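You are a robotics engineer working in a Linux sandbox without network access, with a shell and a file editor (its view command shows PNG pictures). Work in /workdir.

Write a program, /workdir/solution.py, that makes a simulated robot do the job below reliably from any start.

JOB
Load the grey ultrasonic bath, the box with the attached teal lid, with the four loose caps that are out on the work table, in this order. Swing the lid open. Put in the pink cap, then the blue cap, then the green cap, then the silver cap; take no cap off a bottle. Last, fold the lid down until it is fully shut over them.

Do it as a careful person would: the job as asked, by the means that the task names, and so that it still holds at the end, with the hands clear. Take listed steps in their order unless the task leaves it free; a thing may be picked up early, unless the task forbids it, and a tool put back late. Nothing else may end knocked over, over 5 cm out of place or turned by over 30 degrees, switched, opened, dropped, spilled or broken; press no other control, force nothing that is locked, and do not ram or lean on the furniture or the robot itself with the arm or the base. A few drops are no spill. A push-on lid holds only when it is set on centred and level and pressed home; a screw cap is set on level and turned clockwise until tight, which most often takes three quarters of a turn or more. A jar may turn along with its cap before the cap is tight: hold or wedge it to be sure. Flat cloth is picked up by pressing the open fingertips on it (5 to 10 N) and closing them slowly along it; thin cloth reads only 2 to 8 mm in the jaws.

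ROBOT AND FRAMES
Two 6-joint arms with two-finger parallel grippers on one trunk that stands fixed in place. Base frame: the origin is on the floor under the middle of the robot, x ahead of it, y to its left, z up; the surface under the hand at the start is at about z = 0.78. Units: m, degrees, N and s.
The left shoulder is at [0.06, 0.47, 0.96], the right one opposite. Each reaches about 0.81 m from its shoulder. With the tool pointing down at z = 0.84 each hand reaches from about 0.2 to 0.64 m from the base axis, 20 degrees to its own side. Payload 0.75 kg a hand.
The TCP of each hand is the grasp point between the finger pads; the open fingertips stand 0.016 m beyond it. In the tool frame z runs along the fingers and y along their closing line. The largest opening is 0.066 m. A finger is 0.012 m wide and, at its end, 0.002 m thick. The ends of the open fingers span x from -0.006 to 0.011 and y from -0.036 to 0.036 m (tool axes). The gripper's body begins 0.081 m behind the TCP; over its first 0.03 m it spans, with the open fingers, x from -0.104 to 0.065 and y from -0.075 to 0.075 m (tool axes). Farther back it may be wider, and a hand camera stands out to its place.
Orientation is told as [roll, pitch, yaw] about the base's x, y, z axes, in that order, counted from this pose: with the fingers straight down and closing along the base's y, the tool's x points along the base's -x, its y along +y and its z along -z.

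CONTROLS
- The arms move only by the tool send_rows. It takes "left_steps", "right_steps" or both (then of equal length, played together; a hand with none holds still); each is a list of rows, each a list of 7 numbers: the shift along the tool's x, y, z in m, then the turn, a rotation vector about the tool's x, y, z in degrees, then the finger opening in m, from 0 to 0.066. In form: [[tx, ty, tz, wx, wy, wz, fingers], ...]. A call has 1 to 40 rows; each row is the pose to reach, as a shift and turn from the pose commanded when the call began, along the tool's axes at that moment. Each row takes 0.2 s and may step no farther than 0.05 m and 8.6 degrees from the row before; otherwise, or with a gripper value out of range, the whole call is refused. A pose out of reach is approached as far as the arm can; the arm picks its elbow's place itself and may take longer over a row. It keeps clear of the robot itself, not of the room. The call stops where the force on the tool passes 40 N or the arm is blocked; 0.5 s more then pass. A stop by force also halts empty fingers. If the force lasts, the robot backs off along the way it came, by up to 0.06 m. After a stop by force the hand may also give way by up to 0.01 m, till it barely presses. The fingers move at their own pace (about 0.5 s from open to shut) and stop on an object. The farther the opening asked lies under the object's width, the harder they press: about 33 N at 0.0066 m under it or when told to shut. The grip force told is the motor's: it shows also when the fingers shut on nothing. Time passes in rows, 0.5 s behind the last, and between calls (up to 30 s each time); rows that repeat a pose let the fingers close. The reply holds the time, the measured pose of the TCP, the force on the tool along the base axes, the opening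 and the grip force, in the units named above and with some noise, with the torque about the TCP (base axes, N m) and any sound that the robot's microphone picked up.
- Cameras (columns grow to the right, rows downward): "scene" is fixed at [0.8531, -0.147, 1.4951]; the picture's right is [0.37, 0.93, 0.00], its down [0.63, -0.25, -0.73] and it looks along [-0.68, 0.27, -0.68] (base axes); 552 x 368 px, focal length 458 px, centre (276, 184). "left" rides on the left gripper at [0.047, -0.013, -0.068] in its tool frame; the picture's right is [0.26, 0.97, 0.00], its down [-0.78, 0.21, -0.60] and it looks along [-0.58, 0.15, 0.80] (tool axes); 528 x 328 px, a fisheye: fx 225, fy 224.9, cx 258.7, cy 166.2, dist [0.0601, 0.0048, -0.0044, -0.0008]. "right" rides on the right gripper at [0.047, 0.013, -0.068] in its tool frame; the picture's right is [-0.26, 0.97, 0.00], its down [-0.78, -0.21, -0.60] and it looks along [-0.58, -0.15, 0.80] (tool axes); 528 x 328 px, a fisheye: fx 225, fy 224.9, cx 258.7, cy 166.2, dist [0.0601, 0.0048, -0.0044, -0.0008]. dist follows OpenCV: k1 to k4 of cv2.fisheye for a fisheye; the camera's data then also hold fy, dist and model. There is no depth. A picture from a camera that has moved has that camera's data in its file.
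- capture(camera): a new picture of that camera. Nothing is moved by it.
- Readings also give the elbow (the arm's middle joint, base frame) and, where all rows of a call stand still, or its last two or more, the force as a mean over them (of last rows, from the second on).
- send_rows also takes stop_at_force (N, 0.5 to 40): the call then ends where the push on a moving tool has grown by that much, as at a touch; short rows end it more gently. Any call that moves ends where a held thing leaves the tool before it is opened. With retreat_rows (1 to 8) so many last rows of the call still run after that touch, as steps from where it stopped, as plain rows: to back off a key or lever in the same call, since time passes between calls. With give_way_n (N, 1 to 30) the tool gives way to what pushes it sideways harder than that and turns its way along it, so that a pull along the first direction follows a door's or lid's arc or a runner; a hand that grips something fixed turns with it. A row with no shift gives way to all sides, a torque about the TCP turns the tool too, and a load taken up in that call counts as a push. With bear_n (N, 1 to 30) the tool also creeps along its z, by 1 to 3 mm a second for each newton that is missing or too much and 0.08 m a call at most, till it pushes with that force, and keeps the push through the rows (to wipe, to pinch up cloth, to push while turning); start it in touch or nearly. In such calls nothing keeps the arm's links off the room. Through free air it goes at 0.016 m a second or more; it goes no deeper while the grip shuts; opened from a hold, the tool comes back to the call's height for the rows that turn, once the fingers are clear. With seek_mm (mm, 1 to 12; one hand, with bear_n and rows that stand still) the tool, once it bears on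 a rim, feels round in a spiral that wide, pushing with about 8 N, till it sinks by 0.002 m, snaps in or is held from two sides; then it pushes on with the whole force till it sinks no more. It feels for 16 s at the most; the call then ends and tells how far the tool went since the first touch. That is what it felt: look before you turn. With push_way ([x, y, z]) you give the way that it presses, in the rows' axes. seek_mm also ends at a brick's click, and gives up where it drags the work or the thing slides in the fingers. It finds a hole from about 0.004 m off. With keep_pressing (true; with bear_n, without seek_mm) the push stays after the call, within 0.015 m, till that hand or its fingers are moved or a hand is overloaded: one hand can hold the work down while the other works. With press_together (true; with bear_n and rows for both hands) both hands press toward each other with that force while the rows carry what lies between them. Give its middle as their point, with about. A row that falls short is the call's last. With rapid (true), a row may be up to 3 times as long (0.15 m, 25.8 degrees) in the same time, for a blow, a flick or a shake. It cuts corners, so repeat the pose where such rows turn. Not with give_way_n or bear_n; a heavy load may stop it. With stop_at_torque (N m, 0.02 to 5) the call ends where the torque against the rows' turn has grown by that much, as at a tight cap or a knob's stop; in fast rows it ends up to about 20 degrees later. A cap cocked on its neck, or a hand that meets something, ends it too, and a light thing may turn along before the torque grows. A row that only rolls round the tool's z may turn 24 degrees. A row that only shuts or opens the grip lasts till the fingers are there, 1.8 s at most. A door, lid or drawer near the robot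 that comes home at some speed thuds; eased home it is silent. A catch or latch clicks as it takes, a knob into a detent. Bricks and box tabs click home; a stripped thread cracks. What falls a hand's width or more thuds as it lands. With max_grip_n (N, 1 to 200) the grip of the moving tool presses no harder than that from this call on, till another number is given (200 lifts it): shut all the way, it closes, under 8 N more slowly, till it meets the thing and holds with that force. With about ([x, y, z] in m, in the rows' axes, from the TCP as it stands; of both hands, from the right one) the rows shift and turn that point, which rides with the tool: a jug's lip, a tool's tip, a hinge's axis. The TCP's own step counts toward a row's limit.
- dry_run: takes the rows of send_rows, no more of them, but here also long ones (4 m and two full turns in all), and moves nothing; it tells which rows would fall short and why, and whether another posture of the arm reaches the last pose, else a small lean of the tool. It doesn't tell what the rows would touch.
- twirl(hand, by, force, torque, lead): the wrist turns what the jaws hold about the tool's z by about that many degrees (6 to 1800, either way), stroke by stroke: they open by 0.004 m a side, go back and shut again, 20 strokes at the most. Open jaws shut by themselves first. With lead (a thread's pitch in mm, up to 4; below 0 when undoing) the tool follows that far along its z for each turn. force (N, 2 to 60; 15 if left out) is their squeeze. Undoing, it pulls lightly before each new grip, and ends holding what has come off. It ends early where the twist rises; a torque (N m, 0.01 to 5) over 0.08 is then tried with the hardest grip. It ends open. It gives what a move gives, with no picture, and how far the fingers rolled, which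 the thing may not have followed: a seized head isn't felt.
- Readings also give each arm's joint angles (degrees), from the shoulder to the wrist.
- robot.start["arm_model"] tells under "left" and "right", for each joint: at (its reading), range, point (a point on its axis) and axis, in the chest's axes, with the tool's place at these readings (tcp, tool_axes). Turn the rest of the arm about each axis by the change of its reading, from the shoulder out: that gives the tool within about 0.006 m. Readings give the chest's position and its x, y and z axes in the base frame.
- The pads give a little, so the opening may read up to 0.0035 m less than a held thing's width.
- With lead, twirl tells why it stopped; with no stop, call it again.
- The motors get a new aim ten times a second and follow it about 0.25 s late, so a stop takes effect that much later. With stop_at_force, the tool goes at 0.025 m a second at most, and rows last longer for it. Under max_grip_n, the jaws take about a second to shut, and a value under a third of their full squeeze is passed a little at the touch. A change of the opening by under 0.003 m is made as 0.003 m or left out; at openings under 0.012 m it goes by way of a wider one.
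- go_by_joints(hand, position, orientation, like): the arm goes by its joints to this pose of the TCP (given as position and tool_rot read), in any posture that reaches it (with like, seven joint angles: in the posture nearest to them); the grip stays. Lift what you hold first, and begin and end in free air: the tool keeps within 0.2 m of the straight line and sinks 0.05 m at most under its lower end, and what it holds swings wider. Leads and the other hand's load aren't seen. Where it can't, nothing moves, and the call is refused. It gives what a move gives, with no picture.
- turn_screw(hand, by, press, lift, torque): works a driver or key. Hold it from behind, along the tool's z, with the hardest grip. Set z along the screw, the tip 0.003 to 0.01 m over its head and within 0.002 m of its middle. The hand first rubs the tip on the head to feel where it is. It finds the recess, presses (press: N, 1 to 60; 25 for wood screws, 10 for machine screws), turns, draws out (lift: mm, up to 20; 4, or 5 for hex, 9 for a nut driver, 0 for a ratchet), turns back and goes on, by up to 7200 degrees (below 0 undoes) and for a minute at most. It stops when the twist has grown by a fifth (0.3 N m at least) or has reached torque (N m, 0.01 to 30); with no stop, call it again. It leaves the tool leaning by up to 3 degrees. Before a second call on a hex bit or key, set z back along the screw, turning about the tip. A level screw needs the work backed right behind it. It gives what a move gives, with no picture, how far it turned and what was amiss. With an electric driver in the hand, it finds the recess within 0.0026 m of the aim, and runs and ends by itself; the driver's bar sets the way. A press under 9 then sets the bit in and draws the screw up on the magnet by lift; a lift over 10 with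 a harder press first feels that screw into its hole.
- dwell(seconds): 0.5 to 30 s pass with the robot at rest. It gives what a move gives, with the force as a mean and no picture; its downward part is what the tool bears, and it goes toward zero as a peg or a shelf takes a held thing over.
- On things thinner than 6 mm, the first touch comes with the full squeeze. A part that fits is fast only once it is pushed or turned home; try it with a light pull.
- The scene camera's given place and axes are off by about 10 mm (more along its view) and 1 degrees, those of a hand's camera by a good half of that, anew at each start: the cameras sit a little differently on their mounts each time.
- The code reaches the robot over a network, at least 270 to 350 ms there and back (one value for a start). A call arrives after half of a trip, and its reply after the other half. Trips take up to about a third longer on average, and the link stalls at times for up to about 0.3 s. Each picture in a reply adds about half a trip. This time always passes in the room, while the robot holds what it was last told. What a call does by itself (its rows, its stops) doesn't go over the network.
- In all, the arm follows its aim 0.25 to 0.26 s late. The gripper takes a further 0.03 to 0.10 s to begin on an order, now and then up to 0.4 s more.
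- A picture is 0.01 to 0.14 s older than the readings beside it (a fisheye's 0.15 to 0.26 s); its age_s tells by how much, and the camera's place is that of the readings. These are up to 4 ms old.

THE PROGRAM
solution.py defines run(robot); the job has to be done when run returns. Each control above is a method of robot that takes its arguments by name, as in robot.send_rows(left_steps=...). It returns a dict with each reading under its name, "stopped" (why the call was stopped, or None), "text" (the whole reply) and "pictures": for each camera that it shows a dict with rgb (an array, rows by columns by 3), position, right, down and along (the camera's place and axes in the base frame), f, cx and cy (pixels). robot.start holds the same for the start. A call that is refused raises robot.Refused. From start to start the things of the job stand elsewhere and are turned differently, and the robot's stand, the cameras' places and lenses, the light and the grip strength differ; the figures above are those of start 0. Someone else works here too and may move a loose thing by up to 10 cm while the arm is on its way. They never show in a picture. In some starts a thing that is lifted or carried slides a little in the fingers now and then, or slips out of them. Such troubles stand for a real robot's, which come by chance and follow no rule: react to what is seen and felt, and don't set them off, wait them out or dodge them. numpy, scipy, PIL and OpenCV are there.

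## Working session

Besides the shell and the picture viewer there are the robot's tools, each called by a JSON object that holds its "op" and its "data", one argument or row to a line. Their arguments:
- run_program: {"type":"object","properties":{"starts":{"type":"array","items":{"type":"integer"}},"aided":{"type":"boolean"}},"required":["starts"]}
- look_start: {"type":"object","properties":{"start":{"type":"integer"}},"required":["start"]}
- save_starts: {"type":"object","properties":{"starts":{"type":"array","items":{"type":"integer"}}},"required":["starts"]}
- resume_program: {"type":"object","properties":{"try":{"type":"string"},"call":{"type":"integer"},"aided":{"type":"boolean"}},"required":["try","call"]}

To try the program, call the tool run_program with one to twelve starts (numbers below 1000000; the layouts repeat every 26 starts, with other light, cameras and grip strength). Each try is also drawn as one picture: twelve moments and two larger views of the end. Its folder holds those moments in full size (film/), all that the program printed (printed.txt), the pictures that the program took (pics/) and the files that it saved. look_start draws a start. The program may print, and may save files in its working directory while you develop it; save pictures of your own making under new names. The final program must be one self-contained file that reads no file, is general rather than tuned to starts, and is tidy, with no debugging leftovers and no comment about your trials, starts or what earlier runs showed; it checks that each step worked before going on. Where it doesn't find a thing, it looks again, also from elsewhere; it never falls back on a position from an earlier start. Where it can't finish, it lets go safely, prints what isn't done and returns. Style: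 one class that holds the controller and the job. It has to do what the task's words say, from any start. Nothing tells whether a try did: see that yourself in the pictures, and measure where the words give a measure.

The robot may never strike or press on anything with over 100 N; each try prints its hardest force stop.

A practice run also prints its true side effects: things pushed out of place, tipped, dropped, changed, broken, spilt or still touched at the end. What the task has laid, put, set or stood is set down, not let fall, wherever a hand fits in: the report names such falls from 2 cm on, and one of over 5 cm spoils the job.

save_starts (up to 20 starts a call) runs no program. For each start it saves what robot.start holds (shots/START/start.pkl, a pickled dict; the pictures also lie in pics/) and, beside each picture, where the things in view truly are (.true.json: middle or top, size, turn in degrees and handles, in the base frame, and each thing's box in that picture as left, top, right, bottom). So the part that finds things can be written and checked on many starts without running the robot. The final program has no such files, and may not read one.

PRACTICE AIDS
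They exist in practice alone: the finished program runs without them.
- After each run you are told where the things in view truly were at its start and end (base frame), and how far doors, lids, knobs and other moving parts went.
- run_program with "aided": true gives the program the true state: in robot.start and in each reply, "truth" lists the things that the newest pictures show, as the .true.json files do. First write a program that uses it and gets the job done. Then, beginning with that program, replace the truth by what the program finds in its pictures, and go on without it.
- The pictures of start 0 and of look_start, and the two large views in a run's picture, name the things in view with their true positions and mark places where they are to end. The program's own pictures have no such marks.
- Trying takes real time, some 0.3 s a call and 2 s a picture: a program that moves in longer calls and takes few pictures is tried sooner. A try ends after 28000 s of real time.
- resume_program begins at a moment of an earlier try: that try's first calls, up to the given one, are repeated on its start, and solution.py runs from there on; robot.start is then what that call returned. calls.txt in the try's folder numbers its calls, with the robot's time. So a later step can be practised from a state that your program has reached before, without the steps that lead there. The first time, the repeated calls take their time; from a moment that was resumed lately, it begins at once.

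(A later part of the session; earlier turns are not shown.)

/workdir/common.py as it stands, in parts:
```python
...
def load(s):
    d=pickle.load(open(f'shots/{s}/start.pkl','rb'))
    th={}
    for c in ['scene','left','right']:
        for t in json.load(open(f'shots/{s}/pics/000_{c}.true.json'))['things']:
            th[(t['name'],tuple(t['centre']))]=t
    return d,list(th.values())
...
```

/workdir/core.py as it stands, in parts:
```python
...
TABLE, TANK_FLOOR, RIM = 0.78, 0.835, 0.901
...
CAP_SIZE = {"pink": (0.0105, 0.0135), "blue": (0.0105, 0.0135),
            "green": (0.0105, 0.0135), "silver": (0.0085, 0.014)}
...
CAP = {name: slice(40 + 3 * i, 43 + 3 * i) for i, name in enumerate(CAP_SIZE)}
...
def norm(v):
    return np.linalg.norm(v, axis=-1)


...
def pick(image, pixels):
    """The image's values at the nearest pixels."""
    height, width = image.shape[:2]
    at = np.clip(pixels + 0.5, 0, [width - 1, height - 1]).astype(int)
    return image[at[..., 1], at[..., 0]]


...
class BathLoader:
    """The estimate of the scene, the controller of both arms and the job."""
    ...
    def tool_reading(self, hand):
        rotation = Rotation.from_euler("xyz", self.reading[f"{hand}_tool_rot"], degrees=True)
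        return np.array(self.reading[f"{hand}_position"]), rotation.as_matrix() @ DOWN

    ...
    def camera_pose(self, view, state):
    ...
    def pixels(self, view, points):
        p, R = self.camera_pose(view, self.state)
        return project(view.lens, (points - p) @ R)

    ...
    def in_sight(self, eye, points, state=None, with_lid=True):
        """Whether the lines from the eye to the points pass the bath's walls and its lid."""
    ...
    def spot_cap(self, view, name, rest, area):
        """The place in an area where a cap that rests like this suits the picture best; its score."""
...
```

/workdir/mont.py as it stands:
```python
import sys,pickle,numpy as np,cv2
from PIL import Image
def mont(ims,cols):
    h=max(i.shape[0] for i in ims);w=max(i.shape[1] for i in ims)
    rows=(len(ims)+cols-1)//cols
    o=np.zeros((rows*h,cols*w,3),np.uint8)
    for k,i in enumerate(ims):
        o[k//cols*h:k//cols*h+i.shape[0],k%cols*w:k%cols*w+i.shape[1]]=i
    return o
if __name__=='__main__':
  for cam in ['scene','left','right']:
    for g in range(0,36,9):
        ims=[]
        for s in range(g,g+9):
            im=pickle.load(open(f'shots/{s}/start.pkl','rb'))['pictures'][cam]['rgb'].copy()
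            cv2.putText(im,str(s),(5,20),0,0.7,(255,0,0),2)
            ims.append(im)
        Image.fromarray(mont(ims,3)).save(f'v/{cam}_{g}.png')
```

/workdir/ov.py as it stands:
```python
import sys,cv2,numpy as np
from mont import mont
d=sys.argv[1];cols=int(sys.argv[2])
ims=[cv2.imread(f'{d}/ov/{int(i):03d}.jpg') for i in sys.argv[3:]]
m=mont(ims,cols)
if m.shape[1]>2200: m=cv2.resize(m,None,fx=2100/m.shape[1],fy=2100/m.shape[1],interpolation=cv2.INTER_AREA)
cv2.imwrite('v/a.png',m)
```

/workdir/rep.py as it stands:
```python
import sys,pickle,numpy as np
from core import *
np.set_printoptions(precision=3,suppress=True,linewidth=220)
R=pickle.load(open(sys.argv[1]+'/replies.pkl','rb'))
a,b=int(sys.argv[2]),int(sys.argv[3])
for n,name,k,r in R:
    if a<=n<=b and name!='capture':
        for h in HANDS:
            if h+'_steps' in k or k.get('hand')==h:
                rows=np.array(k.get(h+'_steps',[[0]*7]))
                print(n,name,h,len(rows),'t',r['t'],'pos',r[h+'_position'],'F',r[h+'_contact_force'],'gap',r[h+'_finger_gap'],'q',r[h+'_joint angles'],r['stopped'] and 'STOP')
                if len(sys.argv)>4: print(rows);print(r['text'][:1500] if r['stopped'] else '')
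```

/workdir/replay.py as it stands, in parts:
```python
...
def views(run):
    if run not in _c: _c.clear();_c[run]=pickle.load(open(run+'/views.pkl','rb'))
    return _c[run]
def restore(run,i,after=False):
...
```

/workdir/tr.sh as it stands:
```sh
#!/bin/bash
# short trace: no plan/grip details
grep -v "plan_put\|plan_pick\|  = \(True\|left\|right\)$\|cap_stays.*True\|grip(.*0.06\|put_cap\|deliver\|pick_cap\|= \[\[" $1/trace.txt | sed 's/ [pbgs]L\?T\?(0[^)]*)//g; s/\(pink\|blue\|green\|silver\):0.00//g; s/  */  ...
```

```bash
cd /workdir && python3 ov.py runs/016_start22 3 31 32 35 36 37 47 && ./tr.sh runs/016_start22 200 | tail -32
```

```text
 209 542.9 look[79] right ['silver'] bath(0.4070,-0.0399,174.3) lid 99.9 | -(lid,0.11,0.5) +(silver,0.75,0.2) silver:0.58
 210 550.2 plan_transfer(silver, True) = [<right c=2.8 [0.235, 0.354, 0.01, 0.0]>, <right c=9.8 [-0.026, -0.022, 0.008, 1.458, -0.18, -0.001, 0.276]>] [2.8s]
 212 558.9 look[80] right ['silver'] bath(0.4070,-0.0399,174.3) lid 99.9 | -None +(silver,0.62,0.8) silver:0.93
 212 558.9 cap_stays(silver, right) = False [0.4s]
 213 565.1 plan_transfer(silver, True) = [<right c=0.8 [-2.017, 0.125, -0.019, 0.055]>, <right c=7.7 [-0.026, -0.012, 0.002, 1.471, -0.041, -0.121, 0.031]>] [2.5s]
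 215 573.3 look[81] right ['silver'] bath(0.4070,-0.0399,174.3) lid 99.9 | -None +(silver,0.67,1.0) silver:0.62
 216 576.3 reach right -> True calls 1 miss [-0.4 0.4 -1.8]
 217 576.3 look[82] right [] bath(0.4070,-0.0399,174.3) lid 99.9 | -None silver:0.27
 218 576.3 look[83] right [] bath(0.4070,-0.0399,174.3) lid 99.9 | -None silver:0.26
 218 576.3 cap_stays(silver, right) = False [1.5s]
 219 580.3 find_cap(silver)
 220 580.3 look[84] scene ['blue', 'green'] bath(0.4070,-0.0399,174.3) lid 99.9 | -(lid,0.53,6.8) pink:0.23 +(blue,0.54,0.0) blue:0.76 +(green,0.54,0.0) green:0.82
 222 586.6 look[85] right ['lid'] bath(0.4070,-0.0399,174.3) lid 99.9 | +(lid,0.21,1.4) silver:0.40
 224 589.9 look[86] right ['lid'] bath(0.4070,-0.0398,174.3) lid 99.9 | +(lid,0.25,2.4) silver:0.51
 226 593.3 look[87] right [] bath(0.4070,-0.0398,174.3) lid 99.9 | -(lid,0.19,0.7) silver:0.40
 228 596.9 look[88] right ['lid'] bath(0.4071,-0.0398,174.3) lid 99.8 | +(lid,0.36,6.7) silver:0.37
 230 600.4 look[89] right [] bath(0.4071,-0.0398,174.3) lid 99.8 | -(lid,0.17,0.1) silver:0.28
 232 604.6 look[90] right ['silver'] bath(0.4071,-0.0398,174.3) lid 99.8 | -(lid,0.14,1.7) +(silver,1.0,0.3) silver:0.57
 233 611.7 plan_transfer(silver, True) = [<right c=0.6 [-1.984, 0.139, -0.006, 0.003]>, <right c=9.4 [-0.018, -0.009, 0.002, 1.58, 0.008, -0.172, 0.096]>] [2.7s]
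 235 622.8 look[91] right ['silver'] bath(0.4072,-0.0397,174.3) lid 99.8 | -None +(silver,0.79,3.6) silver:0.69
 236 625.9 reach right -> True calls 1 miss [0.2 1.5 1.7]
 237 625.9 look[92] right ['silver'] bath(0.4072,-0.0397,174.3) lid 99.8 | -None +(silver,0.67,0.3) silver:0.40
 238 628.5 reach right -> True calls 1 miss [ 0.4 -0.8 -0.7]
 239 630.6 grip(right, 0.0000) = 0.0156 [0.0s]
 243 646.1 look[93] right ['blue', 'green', 'pink'] bath(0.4071,-0.0398,174.3) lid 99.8 | -None +(pink,0.62,0.4) pink:0.79 -None -None blue:0.73 +(green,0.62,1.4) green:0.91
 244 649.4 reach right -> True calls 1 miss [-1.7 -0.9 0.3]
 245 651.6 reach right -> True calls 1 miss [0.4 0.2 0.1]
 246 653.4 reach right -> True calls 1 miss [0. 0.2 0.1]
 247 654.8 grip(right, 0.0240) = 0.0243 [0.0s]
 250 658.9 look[94] right ['blue', 'green', 'pink', 'silver'] bath(0.4070,-0.0399,174.3) lid 99.8 | -None +(pink,0.62,0.3) pink:0.81 -None -None blue:0.74 +(green,0.58,0.3) green:0.91 +(silver,0.83,0.
 250 658.9 confirm_cap(silver)
 250 658.9 give_up()
```

View /workdir/v/a.png

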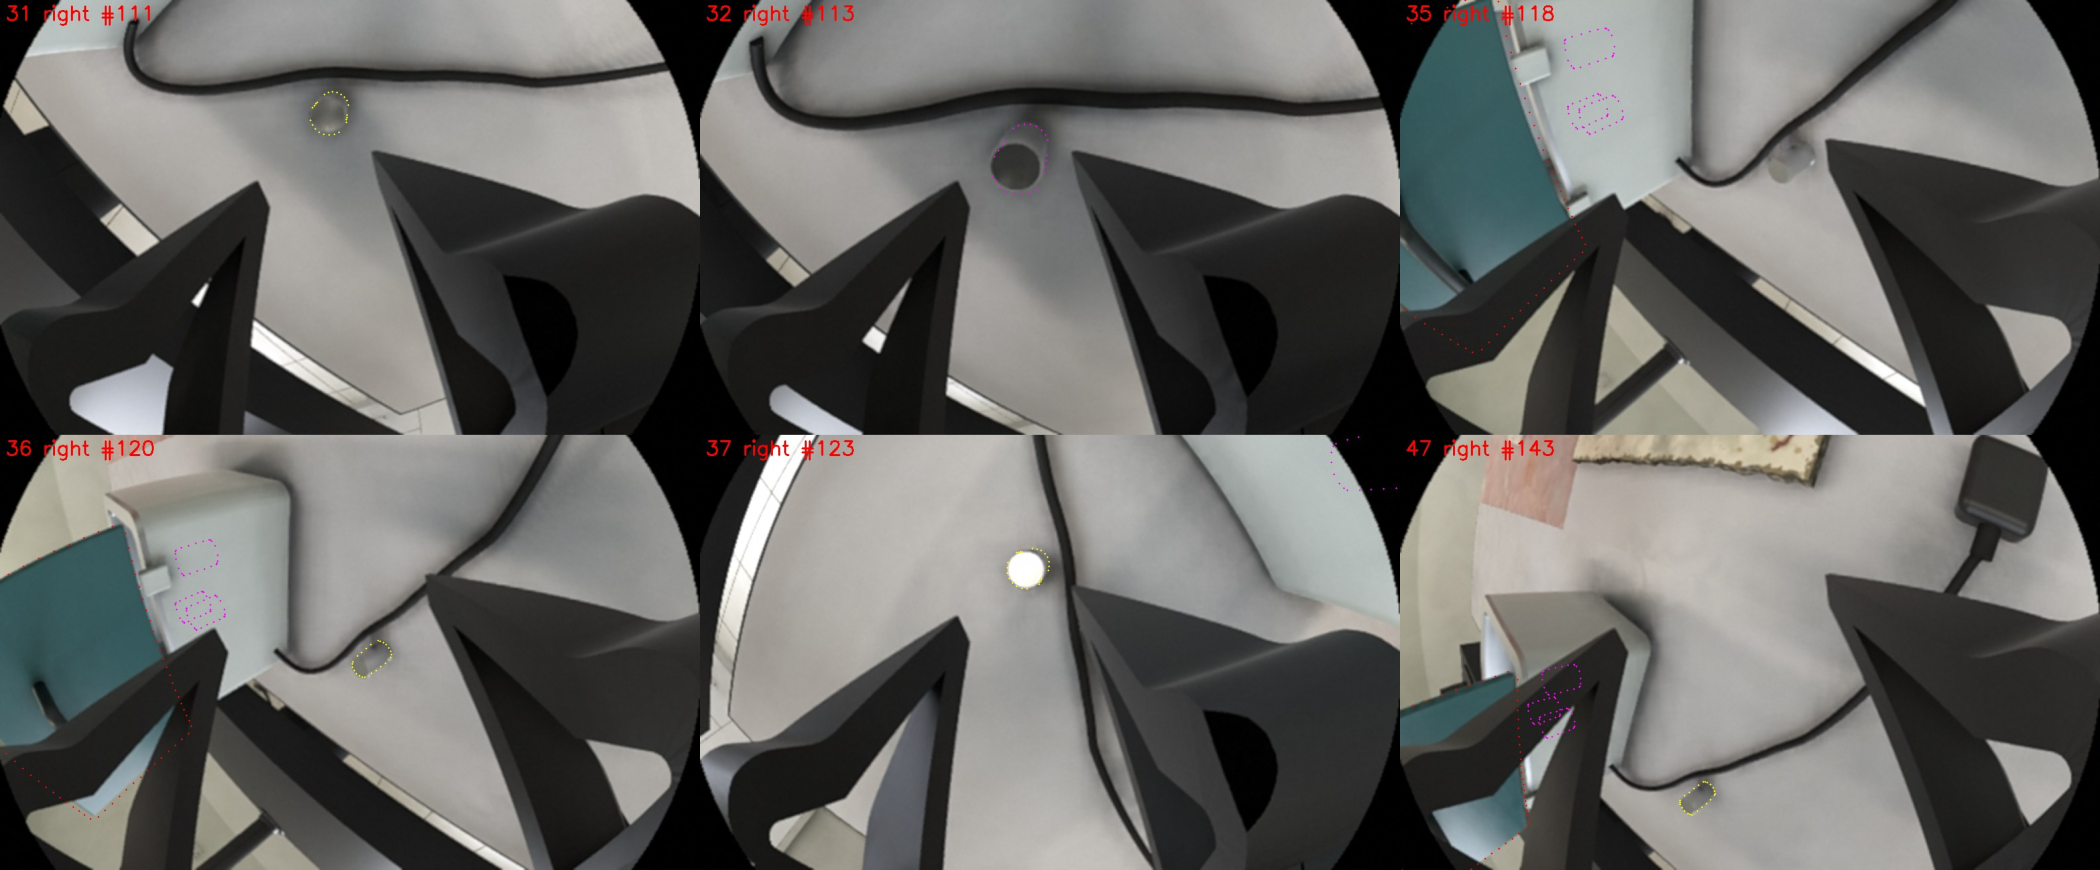

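```bash
cd /workdir && cat silv.py replay.py && nproc && free -g | head -2 && ls runs/016_start22 && python3 - <<'E'
import json,glob
f=sorted(glob.glob('shots/22/pics/*.true.json')+glob.glob('shots/22/*.true.json'))
print(f); print(open(f[0]).read()[:1500])
E
```

```text
from replay import *
for run in sys.argv[1:]:
    V=views(run);F=[];T=[]
    for i,d in enumerate(V):
        if 'after' not in d or d['camera']=='scene': continue
        L,v=restore(run,i,True);eye=L.camera_pose(v,L.state)[0]
        true=L.state[CAP['silver']][:2].copy();c=L.caps['silver'];known=c.known or d.get('held')
        for floor,area in [(TABLE,WORK_AREA)]+[(TANK_FLOOR,L.state[:2]+[[-.08],[.08]])]*bool(L.state[LID]>1):
            for ly in(False,True):
                p,s=L.spot_cap(v,'silver',NS(lying=ly,floor=floor),area)
                if p is None or not known: continue
                dist=norm(np.r_[p[:2],floor]-eye)
                hit=c.known and c.floor==floor and norm(p[:2]-true)<0.02
                if not hit and s>0.42: F.append(f"{i}{'L' if ly else 'U'}{'T' if floor>TABLE else ''}:{s:.2f}@{dist:.2f}({p[0]:.2f},{p[1]:.2f})")
                if hit: T.append(f"{i}{'L' if ly else 'U'}{'T' if floor>TABLE else ''}:{s:.2f}@{dist:.2f}")
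    print(run,'\n FALSE',' '.join(F),'\n TRUE',' '.join(T))
import sys,pickle,numpy as np,cv2,core,glob
from core import *
from mont import mont
from types import SimpleNamespace as NS
np.set_printoptions(precision=3,suppress=True,linewidth=220)
_c={}
def views(run):
    if run not in _c: _c.clear();_c[run]=pickle.load(open(run+'/views.pkl','rb'))
    return _c[run]
def restore(run,i,after=False):
    V=views(run);d=V[i];L=BathLoader(NS(start=d['reading']))
    for h in HANDS:
        e=next(x for x in V if x['camera']==h);L.reading=e['reading'];L.white=dict(d['white']);L.prepare(h,e['lens'])
    L.reading=d['reading'];L.white=dict(d['white'])
    L.state=(d['after'] if after else d['state']).copy();L.covariance=d['cov'].copy()
    for k,c in d['caps_after' if after else 'caps'].items(): vars(L.caps[k]).update(c)
    L.bath_known=i>4;L.held=d.get('held')
    return L,L.prepare(d['camera'],d['lens'])
def kinds(v,part):
    im=v.lens['rgb'].copy();k=v.kinds[part]
    im[k==1]=(0.5*im[k==1]+[0,127,0]).astype(np.uint8);im[k==0]=(0.5*im[k==0]+[0,0,127]).astype(np.uint8);return im
if __name__=='__main__':
    ims=[]
    for i in map(int,sys.argv[3:]):
        L,v=restore(sys.argv[1],i);im=kinds(v,sys.argv[2]);cv2.putText(im,str(i),(5,20),0,.7,(255,0,0),2);ims.append(im);print(i,L.white[v.camera])
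    cv2.imwrite('v/a.png',mont(ims,3)[...,::-1])
2
               total        used        free      shared  buff/cache   available
Mem:               3           0           2           0           0           3
calls.txt
film
film.png
ov
pics
printed.txt
replies.pkl
solution.py
trace.txt
views.pkl
['shots/22/pics/000_left.true.json', 'shots/22/pics/000_right.true.json', 'shots/22/pics/000_scene.true.json']
{"time_s": 0.0, "things": [{"name": "bath lid", "centre": [0.408, -0.045, 0.903], "handles": [[0.41, -0.027, 0.93]], "moves": "turns", "axis": [0.99, -0.12, 0.0], "pivot": [0.401, -0.107, 0.901], "now": -0.0, "shut_open": [0.0, 100.0], "box": [116, 74, 203, 206]}, {"name": "spray cap", "centre": [0.49, 0.1, 0.794], "size": [0.021, 0.021, 0.027], "yaw": -90.0, "tilt": 0, "foot_top_z": [0.78, 0.807], "box": [240, 165, 250, 180]}, {"name": "spray cap", "centre": [0.45, -0.2, 0.794], "size": [0.021, 0.021, 0.027], "yaw": -90.0, "tilt": 0, "foot_top_z": [0.78, 0.807]}, {"name": "spray cap", "centre": [0.41, 0.1, 0.794], "size": [0.021, 0.021, 0.027], "yaw": -90.0, "tilt": 0, "foot_top_z": [0.78, 0.807], "box": [248, 129, 259, 144]}, {"name": "roll-on cap", "centre": [0.38, -0.2, 0.794], "size": [0.017, 0.017, 0.028], "yaw": -90.0, "tilt": 0, "foot_top_z": [0.78, 0.808], "box": [92, 91, 108, 105]}, {"name": "bath start button", "centre": [0.373, 0.017, 0.836], "handles": [[0.374, 0.02, 0.836]], "moves": "slides", "axis": [-0.12, -0.99, 0.0], "now": -0.0, "shut_open": [0.0, 0.003], "box": [203, 112, 210, 126]}, {"name": "ultrasonic bath", "centre": [0.408, -0.05, 0.842], "size": [0.178, 0.12, 0.124], "yaw": 173.0, "tilt": 0, "foot_top_z": [0.78, 0.904], "box": [110, 64, 216, 199]}, {"name": "ultrasonic bath cord", "centre": [0.443, -0.212, 0.791], "corners": [[0.62, -0.3, 0.813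], [0.323, -0.098, 0.794], [0.312, -0.111, 0.786], [0.62, -0.3, 0.813]], "top_z": 0.813, "box": [90, 61, 15
```

```bash
cd /workdir && cat > mkset.py <<'E'
from replay import *
import re
items=[]
for run in sorted(glob.glob('runs/01[456]_*')):
    V=views(run)
    # true place on the table: the estimate at the last look before the silver cap was first held
    first=next((i for i,d in enumerate(V) if d.get('held') and d['held'][1]=='silver'),None)
    last=max(i for i in range(first) if 'after' in V[i] and V[i]['caps_after']['silver']['known'])
    true=V[last]['after'][CAP['silver']][:2]
    for i,d in enumerate(V):
        if 'after' not in d or d['camera']=='scene': continue
        if i<first: place,floor,ly=true,TABLE,False
        elif d.get('held') and d['held'][1]=='silver': place,floor,ly=None,None,None
        else:
            c=d['caps_after']['silver'];place,floor,ly=d['after'][CAP['silver']][:2],c['floor'],c['lying']
            if not c['known']: continue
        items.append(dict(run=run,i=i,place=place,floor=floor,lying=ly,pre=i<first))
pickle.dump(items,open('silverset.pkl','wb'));print(len(items))
E
python3 mkset.py && cat > sheet.py <<'E'
from replay import *
items=pickle.load(open('silverset.pkl','rb'));out=[]
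for it in items:
    if it['place'] is None or not it['pre']: continue
    d=views(it['run'])[it['i']]
    L=BathLoader(NS(start=d['reading']));L.white=dict(d['white']);L.state=d['after'].copy()
    lens=d['lens'];p=np.array(lens['position']);R=np.c_[lens['right'],lens['down'],lens['along']]
    c=np.r_[it['place'],TABLE+.014]
    if norm(c-p)>0.24: continue
    L,v=restore(it['run'],it['i'],True);eye=L.camera_pose(v,L.state)[0]
    px=L.pixels(v,c)
    if not (pick(v.valid,px) and L.in_sight(eye,c[None])[0]): continue
    pl,s=L.spot_cap(v,'silver',NS(lying=False,floor=TABLE),it['place']+np.array([[-.008],[.008]]))
    h=int(225*0.03/norm(c-eye));im=cv2.getRectSubPix(v.lens['rgb'],(2*h,2*h),tuple(float(x) for x in px))
    im=cv2.resize(im,(110,110),interpolation=cv2.INTER_CUBIC)
    cv2.putText(im,f"{it['run'].split('start')[1]}/{it['i']} {s:.2f}",(2,11),0,.38,(255,0,0),1)
    out.append((s,im))
out.sort(key=lambda x:x[0]);print(len(out),np.array([s for s,_ in out]).round(2))
ims=[im for _,im in out][:153]
ims+= [np.zeros_like(ims[0])]*(-len(ims)%17)
cv2.imwrite('v/a.png',np.vstack([np.hstack(ims[k:k+17]) for k in range(0,len(ims),17)])[...,::-1])
E
time python3 sheet.py
```

```text
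1017
161 [0.   0.   0.   0.   0.   0.   0.   0.   0.   0.   0.02 0.03 0.05 0.06 0.08 0.1  0.1  0.11 0.12 0.13 0.18 0.19 0.21 0.22 0.22 0.22 0.23 0.23 0.23 0.23 0.23 0.24 0.24 0.24 0.25 0.25 0.25 0.26 0.27 0.27 0.3  0.31 0.31
 0.32 0.36 0.36 0.39 0.4  0.4  0.4  0.41 0.41 0.41 0.42 0.42 0.42 0.43 0.44 0.44 0.45 0.45 0.45 0.46 0.46 0.47 0.47 0.47 0.47 0.48 0.48 0.48 0.49 0.49 0.49 0.5  0.5  0.51 0.51 0.51 0.51 0.52 0.52 0.52 0.52 0.53 0.53
 0.54 0.54 0.55 0.56 0.56 0.56 0.56 0.56 0.57 0.57 0.57 0.57 0.57 0.57 0.59 0.59 0.59 0.6  0.6  0.6  0.61 0.61 0.61 0.61 0.62 0.62 0.62 0.62 0.62 0.62 0.62 0.63 0.63 0.65 0.65 0.66 0.67 0.68 0.69 0.69 0.69 0.69 0.69
 0.7  0.71 0.72 0.73 0.73 0.76 0.76 0.77 0.79 0.8  0.82 0.82 0.83 0.83 0.86 0.86 0.86 0.88 0.89 0.91 0.91 0.92 0.92 0.92 0.92 0.93 0.93 0.93 0.95 0.95 0.96 0.97]
real	0m29.152s
user	0m28.251s
sys	0m0.853s
```

View /workdir/v/a.png

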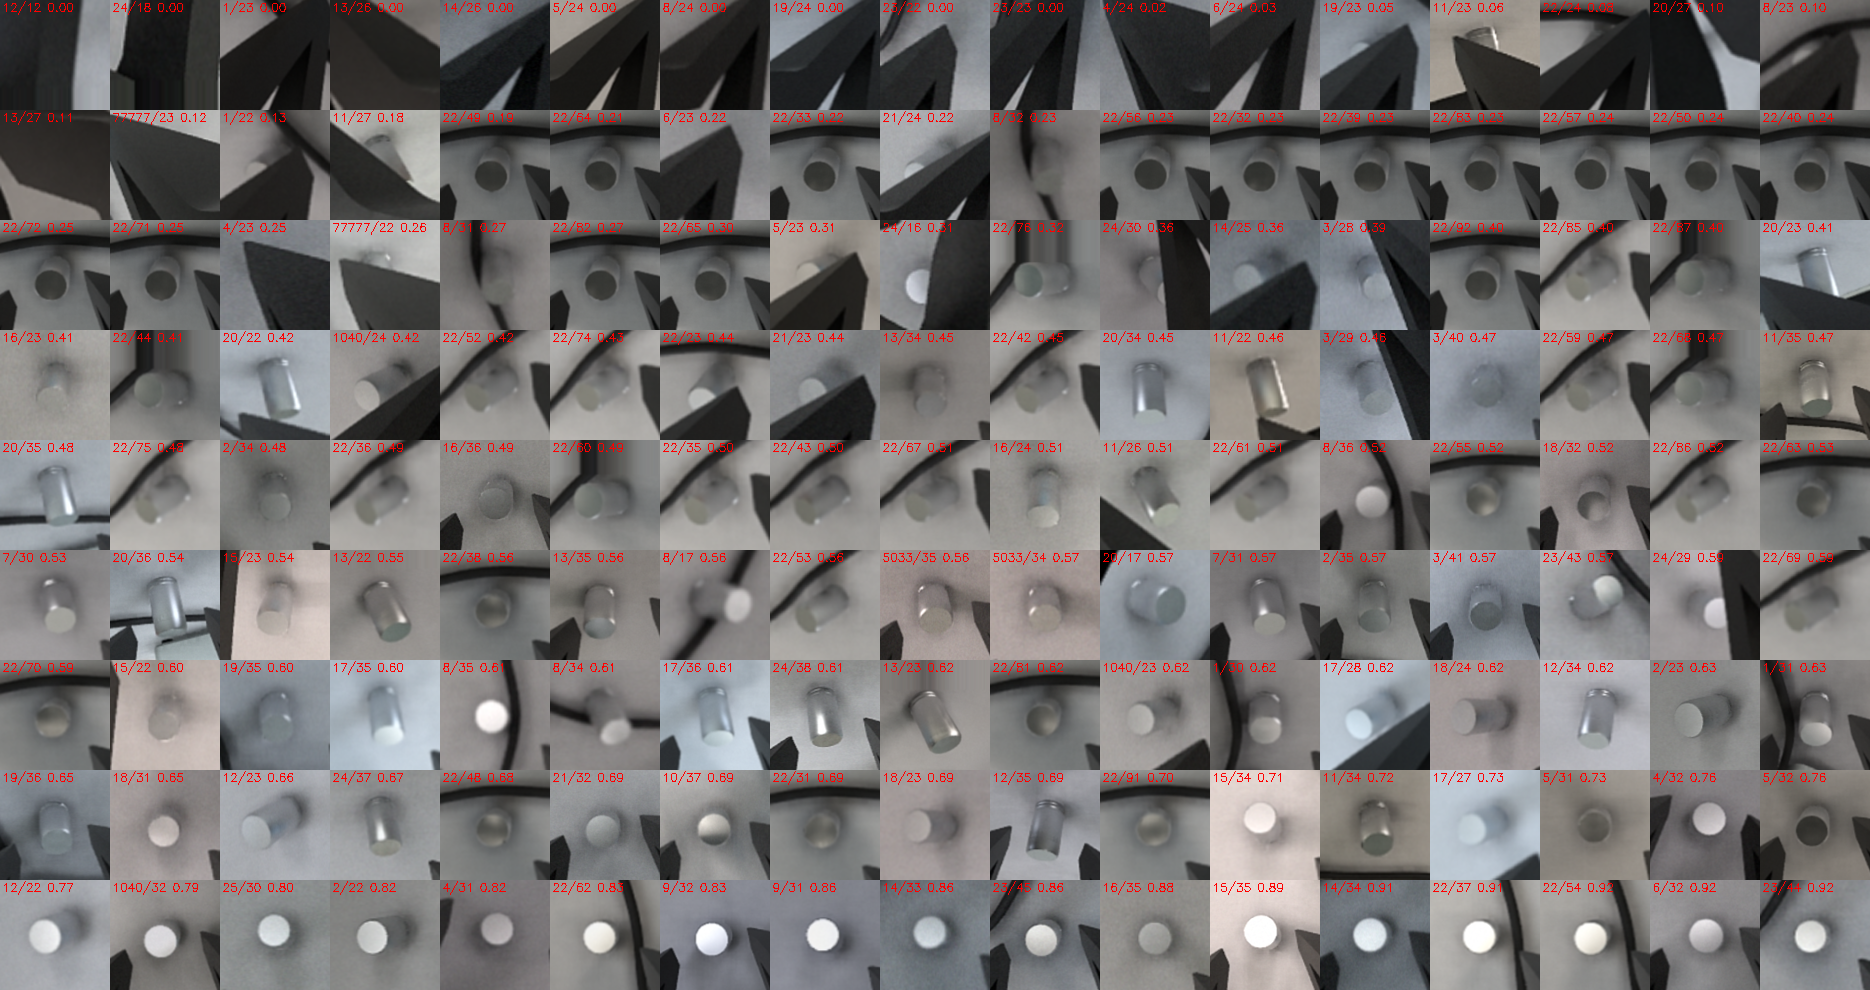

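```bash
cd /workdir && ./tr.sh runs/016_start16 200 | awk '$1>=118 && $1<=150' | head -40; python3 rep.py runs/016_start16 123 133; echo; ./tr.sh runs/016_start77777 200 | awk '$1>=118 && $1<=140'; python3 rep.py runs/016_start77777 122 132; grep -h "STOPPED" runs/016_start16/trace.txt | head -1
```

```text
 120 348.8 look[31] right ['green'] bath(0.4003,-0.0289,-8.4) lid 98.3 | -None +(green,0.83,2.3) green:0.79 
 121 352.9 reach right -> True calls 1 miss [1.7 0.9 0.4]
 122 352.9 look[32] right ['green'] bath(0.4002,-0.0290,-8.4) lid 98.3 | -None +(green,0.79,3.7) green:0.69 
 124 357.6 reach right -> True calls 2 miss [-1. -0.7 0.5]
 125 360.0 grip(right, 0.0000) = 0.0192 [0.0s]
 127 364.9 !! STOPPED send_rows: stopped in row 5 (right hand): the force on the tool passed its limit at 40 N (the readings are from after the stop); the commanded pose is now the measured one
 128 366.8 !! STOPPED send_rows: stopped in row 6 (right hand): the force on the tool passed its limit at 40 N (the readings are from after the stop); the commanded pose is now the measured one
 129 369.1 !! STOPPED send_rows: stopped in row 7 (right hand): the force on the tool passed its limit at 40 N (the readings are from after the stop); the commanded pose is now the measured one
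 129 369.1 = False
 134 388.3 look[33] right ['blue', 'pink'] bath(0.4001,-0.0290,-8.5) lid 98.3 | -(lid,0.18,0.4) +(pink,0.67,0.4) pink:0.83 +(blue,0.62,0.7) blue:0.87 silver:0.18
 137 395.2 reach right -> True calls 3 miss [-0.9 -0.5 -2.2]
 138 397.3 reach right -> True calls 1 miss [-0.1 -1.1 0.2]
 139 399.2 reach right -> True calls 1 miss [-0.2 -0.2 1.1]
 140 400.7 grip(right, 0.0280) = 0.0284 [0.0s]
 143 404.7 look[34] right ['blue', 'green', 'pink', 'silver'] bath(0.4002,-0.0289,-8.4) lid 98.2 | -(lid,0.15,0.3) +(pink,0.83,0.3) pink:0.85 +(blue,0.83,0.6) blue:0.89 +(green,0.96,0.2) green:0.84 +(
 143 404.7 confirm_cap(green)
 143 404.7 load_cap(silver)
 144 410.7 plan_transfer(silver, True) = [<right c=0.1 [-0.463, 0.257, 0.0, 0.0]>, <right c=9.3 [-0.002, 0.019, 0.002, -1.709, 0.303, -0.039, 0.366]>] [2.8s]
 146 416.6 look[35] right ['silver'] bath(0.4003,-0.0287,-8.4) lid 98.2 | -None +(silver,0.5,3.5) silver:0.89
 147 420.5 reach right -> True calls 1 miss [1.3 1.6 0.1]
 148 420.5 look[36] right ['silver'] bath(0.4005,-0.0284,-8.4) lid 98.2 | -None +(silver,0.58,8.8) silver:0.49
 149 423.3 reach right -> True calls 1 miss [ 0.7 -0.1 -0.4]
 150 425.6 grip(right, 0.0000) = 0.0156 [0.0s]
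123 send_rows right 6 t 355.9 pos [0.2871, 0.0847, 0.8014] F [-1.6, -3.9, 4.9] gap 0.039 q [69.7, 60.5, 0.0, 40.3, -6.0, 75.2, -42.7] None
124 send_rows right 4 t 357.6 pos [0.2868, 0.0853, 0.8034] F [-12.1, -34.1, 1.4] gap 0.039 q [69.7, 60.7, 0.0, 39.6, -6.0, 75.9, -42.7] None
125 send_rows right 2 t 360.0 pos [0.2862, 0.0861, 0.8038] F [0.3, -0.3, 5.6] gap 0.0192 q [69.8, 60.7, 0.0, 39.4, -6.1, 76.0, -42.5] None
126 send_rows right 9 t 362.7 pos [0.2851, 0.0846, 0.871] F [-0.5, -4.3, -8.8] gap 0.0192 q [69.9, 56.7, 0.0, 34.4, -5.9, 84.7, -43.2] None
127 send_rows right 39 t 364.9 pos [0.2673, 0.1049, 0.892] F [-1.3, -3.1, 1.3] gap 0.0192 q [71.6, 54.5, 0.0, 35.0, -4.5, 81.2, -47.2] STOP
128 send_rows right 35 t 366.8 pos [0.2609, 0.1163, 0.9147] F [-8.8, -24.5, -6.1] gap 0.0192 q [72.3, 52.0, 0.0, 36.0, -3.9, 78.5, -49.5] STOP
129 send_rows right 40 t 369.1 pos [0.2508, 0.1276, 0.9271] F [2.0, 8.9, 4.1] gap 0.0192 q [73.2, 50.8, 0.0, 36.4, -2.9, 76.1, -51.8] STOP
130 send_rows right 22 t 374.7 pos [0.2559, -0.1152, 1.2242] F [5.6, 18.0, 14.5] gap 0.0192 q [72.3, 1.5, 0.0, 61.1, -23.4, 96.5, -32.5] None
131 send_rows right 22 t 380.0 pos [0.2791, -0.4233, 1.1004] F [11.0, 3.1, 7.9] gap 0.0192 q [11.0, -25.6, 0.0, 107.2, 1.2, 97.5, 11.5] None
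132 go_by_joints right 1 t 381.1 pos [0.2791, -0.421, 1.0976] F [-7.1, -2.6, -8.1] gap 0.0192 q [12.4, -25.0, 0.0, 107.3, 0.2, 97.8, 12.5] None
133 send_rows right 28 t 388.3 pos [0.3832, -0.0358, 0.9706] F [-10.7, -14.3, -1.2] gap 0.0184 q [50.4, 32.0, 0.0, 61.2, 8.3, 77.7, 149.4] None

 118 331.5 reach left -> True calls 1 miss [ 1. 0.3 -1.5]
 119 331.5 look[31] left ['silver'] bath(0.4200,0.0487,-173.4) lid 98.1 | -None +(silver,0.71,0.9) silver:0.92
 123 339.1 reach left -> True calls 4 miss [ 1.5 -0.2 0.9]
 124 341.3 grip(left, 0.0000) = 0.0160 [0.0s]
 126 352.6 !! STOPPED send_rows: stopped in row 37 (left hand): the force on the tool passed its limit at 40 N (the readings are from after the stop); the commanded pose is now the measured one
 127 354.8 !! STOPPED send_rows: stopped in row 7 (left hand): the force on the tool passed its limit at 40 N (the readings are from after the stop); the commanded pose is now the measured one
 128 358.1 !! STOPPED send_rows: stopped in row 13 (left hand): the force on the tool passed its limit at 40 N (the readings are from after the stop); the commanded pose is now the measured one
 128 358.1 = False
 132 374.0 look[32] left ['green', 'lid', 'pink'] bath(0.4199,0.0488,-173.4) lid 98.1 | +(lid,0.4,0.2) +(pink,0.67,0.3) pink:0.86 blue:0.06 +(green,0.75,0.4) green:0.91
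 134 378.8 reach left -> True calls 2 miss [-1. -0.7 0.8]
 135 380.8 reach left -> True calls 1 miss [-0.2 -0.1 -1. ]
 136 382.7 reach left -> True calls 1 miss [ 0. -1. -0.3]
 137 384.1 grip(left, 0.0240) = 0.0238 [0.0s]
 140 387.8 look[33] left ['blue', 'green', 'lid', 'pink', 'silver'] bath(0.4197,0.0488,-173.3) lid 98.1 | +(lid,0.39,0.1) +(pink,0.71,0.4) pink:0.92 +(blue,0.83,0.2) blue:0.87 +(green,0.71,0.1) green:
 140 387.8 confirm_cap(silver)
 140 387.8 check_load()
 140 387.8 set_lid(-0.0524, fn)
 140 387.8 swing_lid(-0.0524)
122 send_rows left 4 t 337.5 pos [0.372, -0.1478, 0.8078] F [8.9, -23.7, -7.1] gap 0.035 q [65.8, 60.0, 0.0, 47.5, -15.1, 37.5, -147.6] None
123 send_rows left 4 t 339.1 pos [0.373, -0.1481, 0.8049] F [-11.6, 28.7, 3.3] gap 0.035 q [65.8, 60.8, 0.0, 46.5, -15.1, 38.0, -148.1] None
124 send_rows left 2 t 341.3 pos [0.373, -0.1483, 0.8049] F [-5.6, 15.2, 2.5] gap 0.016 q [65.8, 60.9, 0.0, 46.4, -15.1, 38.1, -148.0] None
125 send_rows left 7 t 343.6 pos [0.3684, -0.1457, 0.8731] F [-0.6, 2.8, -8.1] gap 0.016 q [66.1, 54.4, 0.0, 45.5, -13.1, 45.7, -150.4] None
126 send_rows left 37 t 352.6 pos [0.336, -0.2186, 1.0661] F [-8.9, 24.6, -7.8] gap 0.016 q [68.0, 49.8, 0.0, 31.0, 1.1, 36.0, -83.1] STOP
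127 send_rows left 35 t 354.8 pos [0.3482, -0.2082, 1.0879] F [3.3, -8.3, 4.0] gap 0.016 q [66.7, 47.4, 0.0, 32.3, 1.6, 35.6, -78.6] STOP
128 send_rows left 35 t 358.1 pos [0.3543, -0.2025, 1.0867] F [-10.2, 23.4, -8.7] gap 0.016 q [66.1, 46.6, 0.0, 33.5, 1.4, 35.8, -75.1] STOP
129 send_rows left 36 t 366.2 pos [0.2794, 0.4214, 1.1022] F [9.9, -2.5, 6.5] gap 0.016 q [11.1, -25.8, 0.0, 107.0, 1.7, 97.3, 11.4] None
130 go_by_joints left 1 t 367.2 pos [0.2789, 0.4204, 1.0984] F [-4.9, 2.7, -3.6] gap 0.016 q [12.8, -25.0, 0.0, 107.1, 0.0, 97.9, 13.0] None
131 send_rows left 26 t 374.0 pos [0.4271, 0.0436, 0.9731] F [-15.5, 15.2, -3.7] gap 0.016 q [43.9, 31.4, 0.0, 63.8, 16.3, 69.2, 141.7] None
 127  364.9       !! STOPPED send_rows: stopped in row 5 (right hand): the force on the tool passed its limit at 40 N (the readings are from after the stop); the commanded pose is now the measured one
```

```bash
cd /workdir && python3 - <<'E'
import pickle,glob,json,numpy as np
from core import *
for run in sorted(glob.glob('runs/01[456]_*')):
    V=pickle.load(open(run+'/views.pkl','rb'));out=[]
    for n in CAP_SIZE:
        first=next(i for i,d in enumerate(V) if d.get('held') and d['held'][1]==n)
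        P=np.array([V[i]['after'][CAP[n]][:2] for i in range(first) if 'after' in V[i] and V[i]['caps_after'][n]['known']])
        out.append(f"{n[0]}({P[-1,0]:.3f},{P[-1,1]:.3f}) rng {np.ptp(P,axis=0).max()*1000:.0f}")
    print(run[9:],' '.join(out))
E
```

```text
start12 p(0.487,0.144) rng 8 b(0.445,-0.155) rng 9 g(0.406,0.145) rng 8 s(0.374,-0.157) rng 6
start2 p(0.494,0.104) rng 6 b(0.454,-0.195) rng 5 g(0.414,0.102) rng 6 s(0.387,-0.198) rng 6
start24 p(0.484,0.198) rng 20 b(0.446,-0.101) rng 22 g(0.403,0.199) rng 19 s(0.378,-0.100) rng 30
start3 p(0.481,0.100) rng 8 b(0.446,-0.200) rng 11 g(0.404,0.102) rng 8 s(0.375,-0.200) rng 9
start1 p(0.496,0.197) rng 13 b(0.458,-0.100) rng 13 g(0.416,0.198) rng 14 s(0.387,-0.102) rng 7
start10 p(0.537,0.194) rng 19 b(0.496,-0.105) rng 14 g(0.457,0.195) rng 20 s(0.423,-0.104) rng 10
start11 p(0.484,0.155) rng 14 b(0.445,-0.144) rng 16 g(0.401,0.154) rng 11 s(0.376,-0.146) rng 15
start13 p(0.482,0.153) rng 20 b(0.449,-0.144) rng 24 g(0.402,0.155) rng 24 s(0.376,-0.150) rng 13
start14 p(0.492,0.144) rng 24 b(0.450,-0.154) rng 14 g(0.412,0.145) rng 25 s(0.380,-0.154) rng 4
start15 p(0.538,0.157) rng 8 b(0.503,-0.143) rng 8 g(0.458,0.157) rng 8 s(0.433,-0.142) rng 10
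start4 p(0.489,0.150) rng 11 b(0.449,-0.147) rng 17 g(0.408,0.151) rng 9 s(0.380,-0.151) rng 9
start5 p(0.479,0.195) rng 30 b(0.440,-0.100) rng 31 g(0.399,0.195) rng 31 s(0.369,-0.103) rng 16
start6 p(0.495,0.147) rng 18 b(0.454,-0.151) rng 16 g(0.416,0.146) rng 20 s(0.385,-0.152) rng 8
start7 p(0.486,0.148) rng 15 b(0.446,-0.151) rng 13 g(0.406,0.148) rng 14 s(0.376,-0.151) rng 8
start8 p(0.491,0.151) rng 24 b(0.453,-0.147) rng 28 g(0.412,0.148) rng 23 s(0.382,-0.147) rng 4
start9 p(0.494,0.151) rng 20 b(0.450,-0.144) rng 13 g(0.413,0.151) rng 24 s(0.380,-0.145) rng 13
start1040 p(0.486,0.200) rng 20 b(0.449,-0.099) rng 17 g(0.406,0.198) rng 15 s(0.378,-0.099) rng 3
start16 p(0.487,0.097) rng 21 b(0.446,-0.203) rng 14 g(0.405,0.097) rng 22 s(0.374,-0.201) rng 8
start17 p(0.489,0.096) rng 16 b(0.447,-0.201) rng 21 g(0.410,0.099) rng 15 s(0.376,-0.201) rng 16
start18 p(0.491,0.153) rng 19 b(0.448,-0.147) rng 17 g(0.412,0.153) rng 20 s(0.382,-0.146) rng 7
start19 p(0.494,0.097) rng 12 b(0.452,-0.200) rng 10 g(0.413,0.098) rng 12 s(0.382,-0.202) rng 5
start20 p(0.543,0.191) rng 6 b(0.494,-0.104) rng 8 g(0.461,0.193) rng 5 s(0.431,-0.102) rng 12
start21 p(0.495,0.096) rng 18 b(0.451,-0.200) rng 17 g(0.410,0.098) rng 17 s(0.381,-0.200) rng 7
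start22 p(0.487,0.108) rng 9 b(0.452,-0.190) rng 10 g(0.407,0.106) rng 10 s(0.382,-0.193) rng 15
start23 p(0.490,0.150) rng 27 b(0.450,-0.149) rng 27 g(0.410,0.148) rng 29 s(0.381,-0.149) rng 298
start25 p(0.483,0.151) rng 15 b(0.444,-0.147) rng 13 g(0.403,0.151) rng 6 s(0.374,-0.146) rng 12
start5033 p(0.541,0.155) rng 17 b(0.506,-0.143) rng 16 g(0.462,0.153) rng 13 s(0.436,-0.143) rng 6
start77777 p(0.482,0.152) rng 20 b(0.445,-0.145) rng 21 g(0.401,0.152) rng 20 s(0.375,-0.148) rng 7
```

```bash
cd /workdir && grep "look\[" runs/016_start23/trace.txt | grep -o "look\[[0-9]*\] [a-z]*\| s[LT]*([^)]*)\|silver:[0-9.]*" | tr '\n' ' ' | sed 's/look/\nlook/g' | head -48 | column -c 200; python3 - <<'E'
import pickle,numpy as np
from core import *
V=pickle.load(open('runs/016_start23/views.pkl','rb'))
print(next(i for i,d in enumerate(V) if 'after' in d and d['caps_after']['silver']['known']))
E
```

```text
5bash: column: command not found
```

```bash
cd /workdir && grep "look\[" runs/016_start23/trace.txt | grep -o "look\[[0-9]*\] [a-z]*\| s[LT]*([^)]*)\|silver:[0-9.]*" | tr '\n' ' ' | sed 's/look//g; s/silver//g'; python3 ov.py runs/016_start23 3 5 6 31 33 43 44
```

```text
[4] scene [5] left  s(0.407,0.149) :0.53 [6] left  s(0.412,0.140) :0.30 [7] left  s(0.412,0.136) :0.55 [8] left  s(0.413,0.137) :0.50 [9] left  s(0.412,0.136) :0.26 [10] right  s(0.411,0.135) :0.12 [11] right  s(0.409,0.133) :0.00 [12] right  s(0.408,0.132) :0.13 [13] right  s(0.409,0.132) :0.16 [14] right  s(0.409,0.132) :0.17 [15] right  s(0.409,0.132) :0.10 [16] scene  s(0.409,0.132) [17] right  s(0.409,0.133) :0.00 [18] left  s(0.410,0.133) :0.30 [19] left  s(0.411,0.134) :0.26 [20] left  s(0.412,0.132) :0.41 [21] left  s(0.412,0.132) :0.44 [22] right  s(0.412,0.132) :0.00 [23] right  s(0.412,0.132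) :0.00 [24] right  s(0.412,0.131) : [25] right  s(0.412,0.131) :0.12 [26] left  s(0.412,0.131) :0.32 [27] left  s(0.412,0.131) :0.21 [28] left  s(0.412,0.131) :0.16 [29] left  s(0.412,0.131) :0.22 [30] left  s(0.412,0.131) :0.15 [31] left :0.26 [32] scene [33] left :0.26 [34] left :0.31 [35] left :0.31 [36] left :0.27 [37] left :0.31 [38] left :0.25 [39] left :0.41 [40] left :0.19 [41] left :0.25 [42] left :0.35 [43] right  s(0.379,-0.148) :0.57 [44] right  s(0.381,-0.149) :0.92 [45] right  s(0.381,-0.149) :0.86 [46] right [47] right  sT(0.410,-0.019) :0.33 [48] right  sT(0.408,-0.017) :0.39 [49] right  sT(0.408,-0.017) :0.00 [50] scene  sT(0.408,-0.017) [51] right  sT(0.408,-0.017) :0.00 
```

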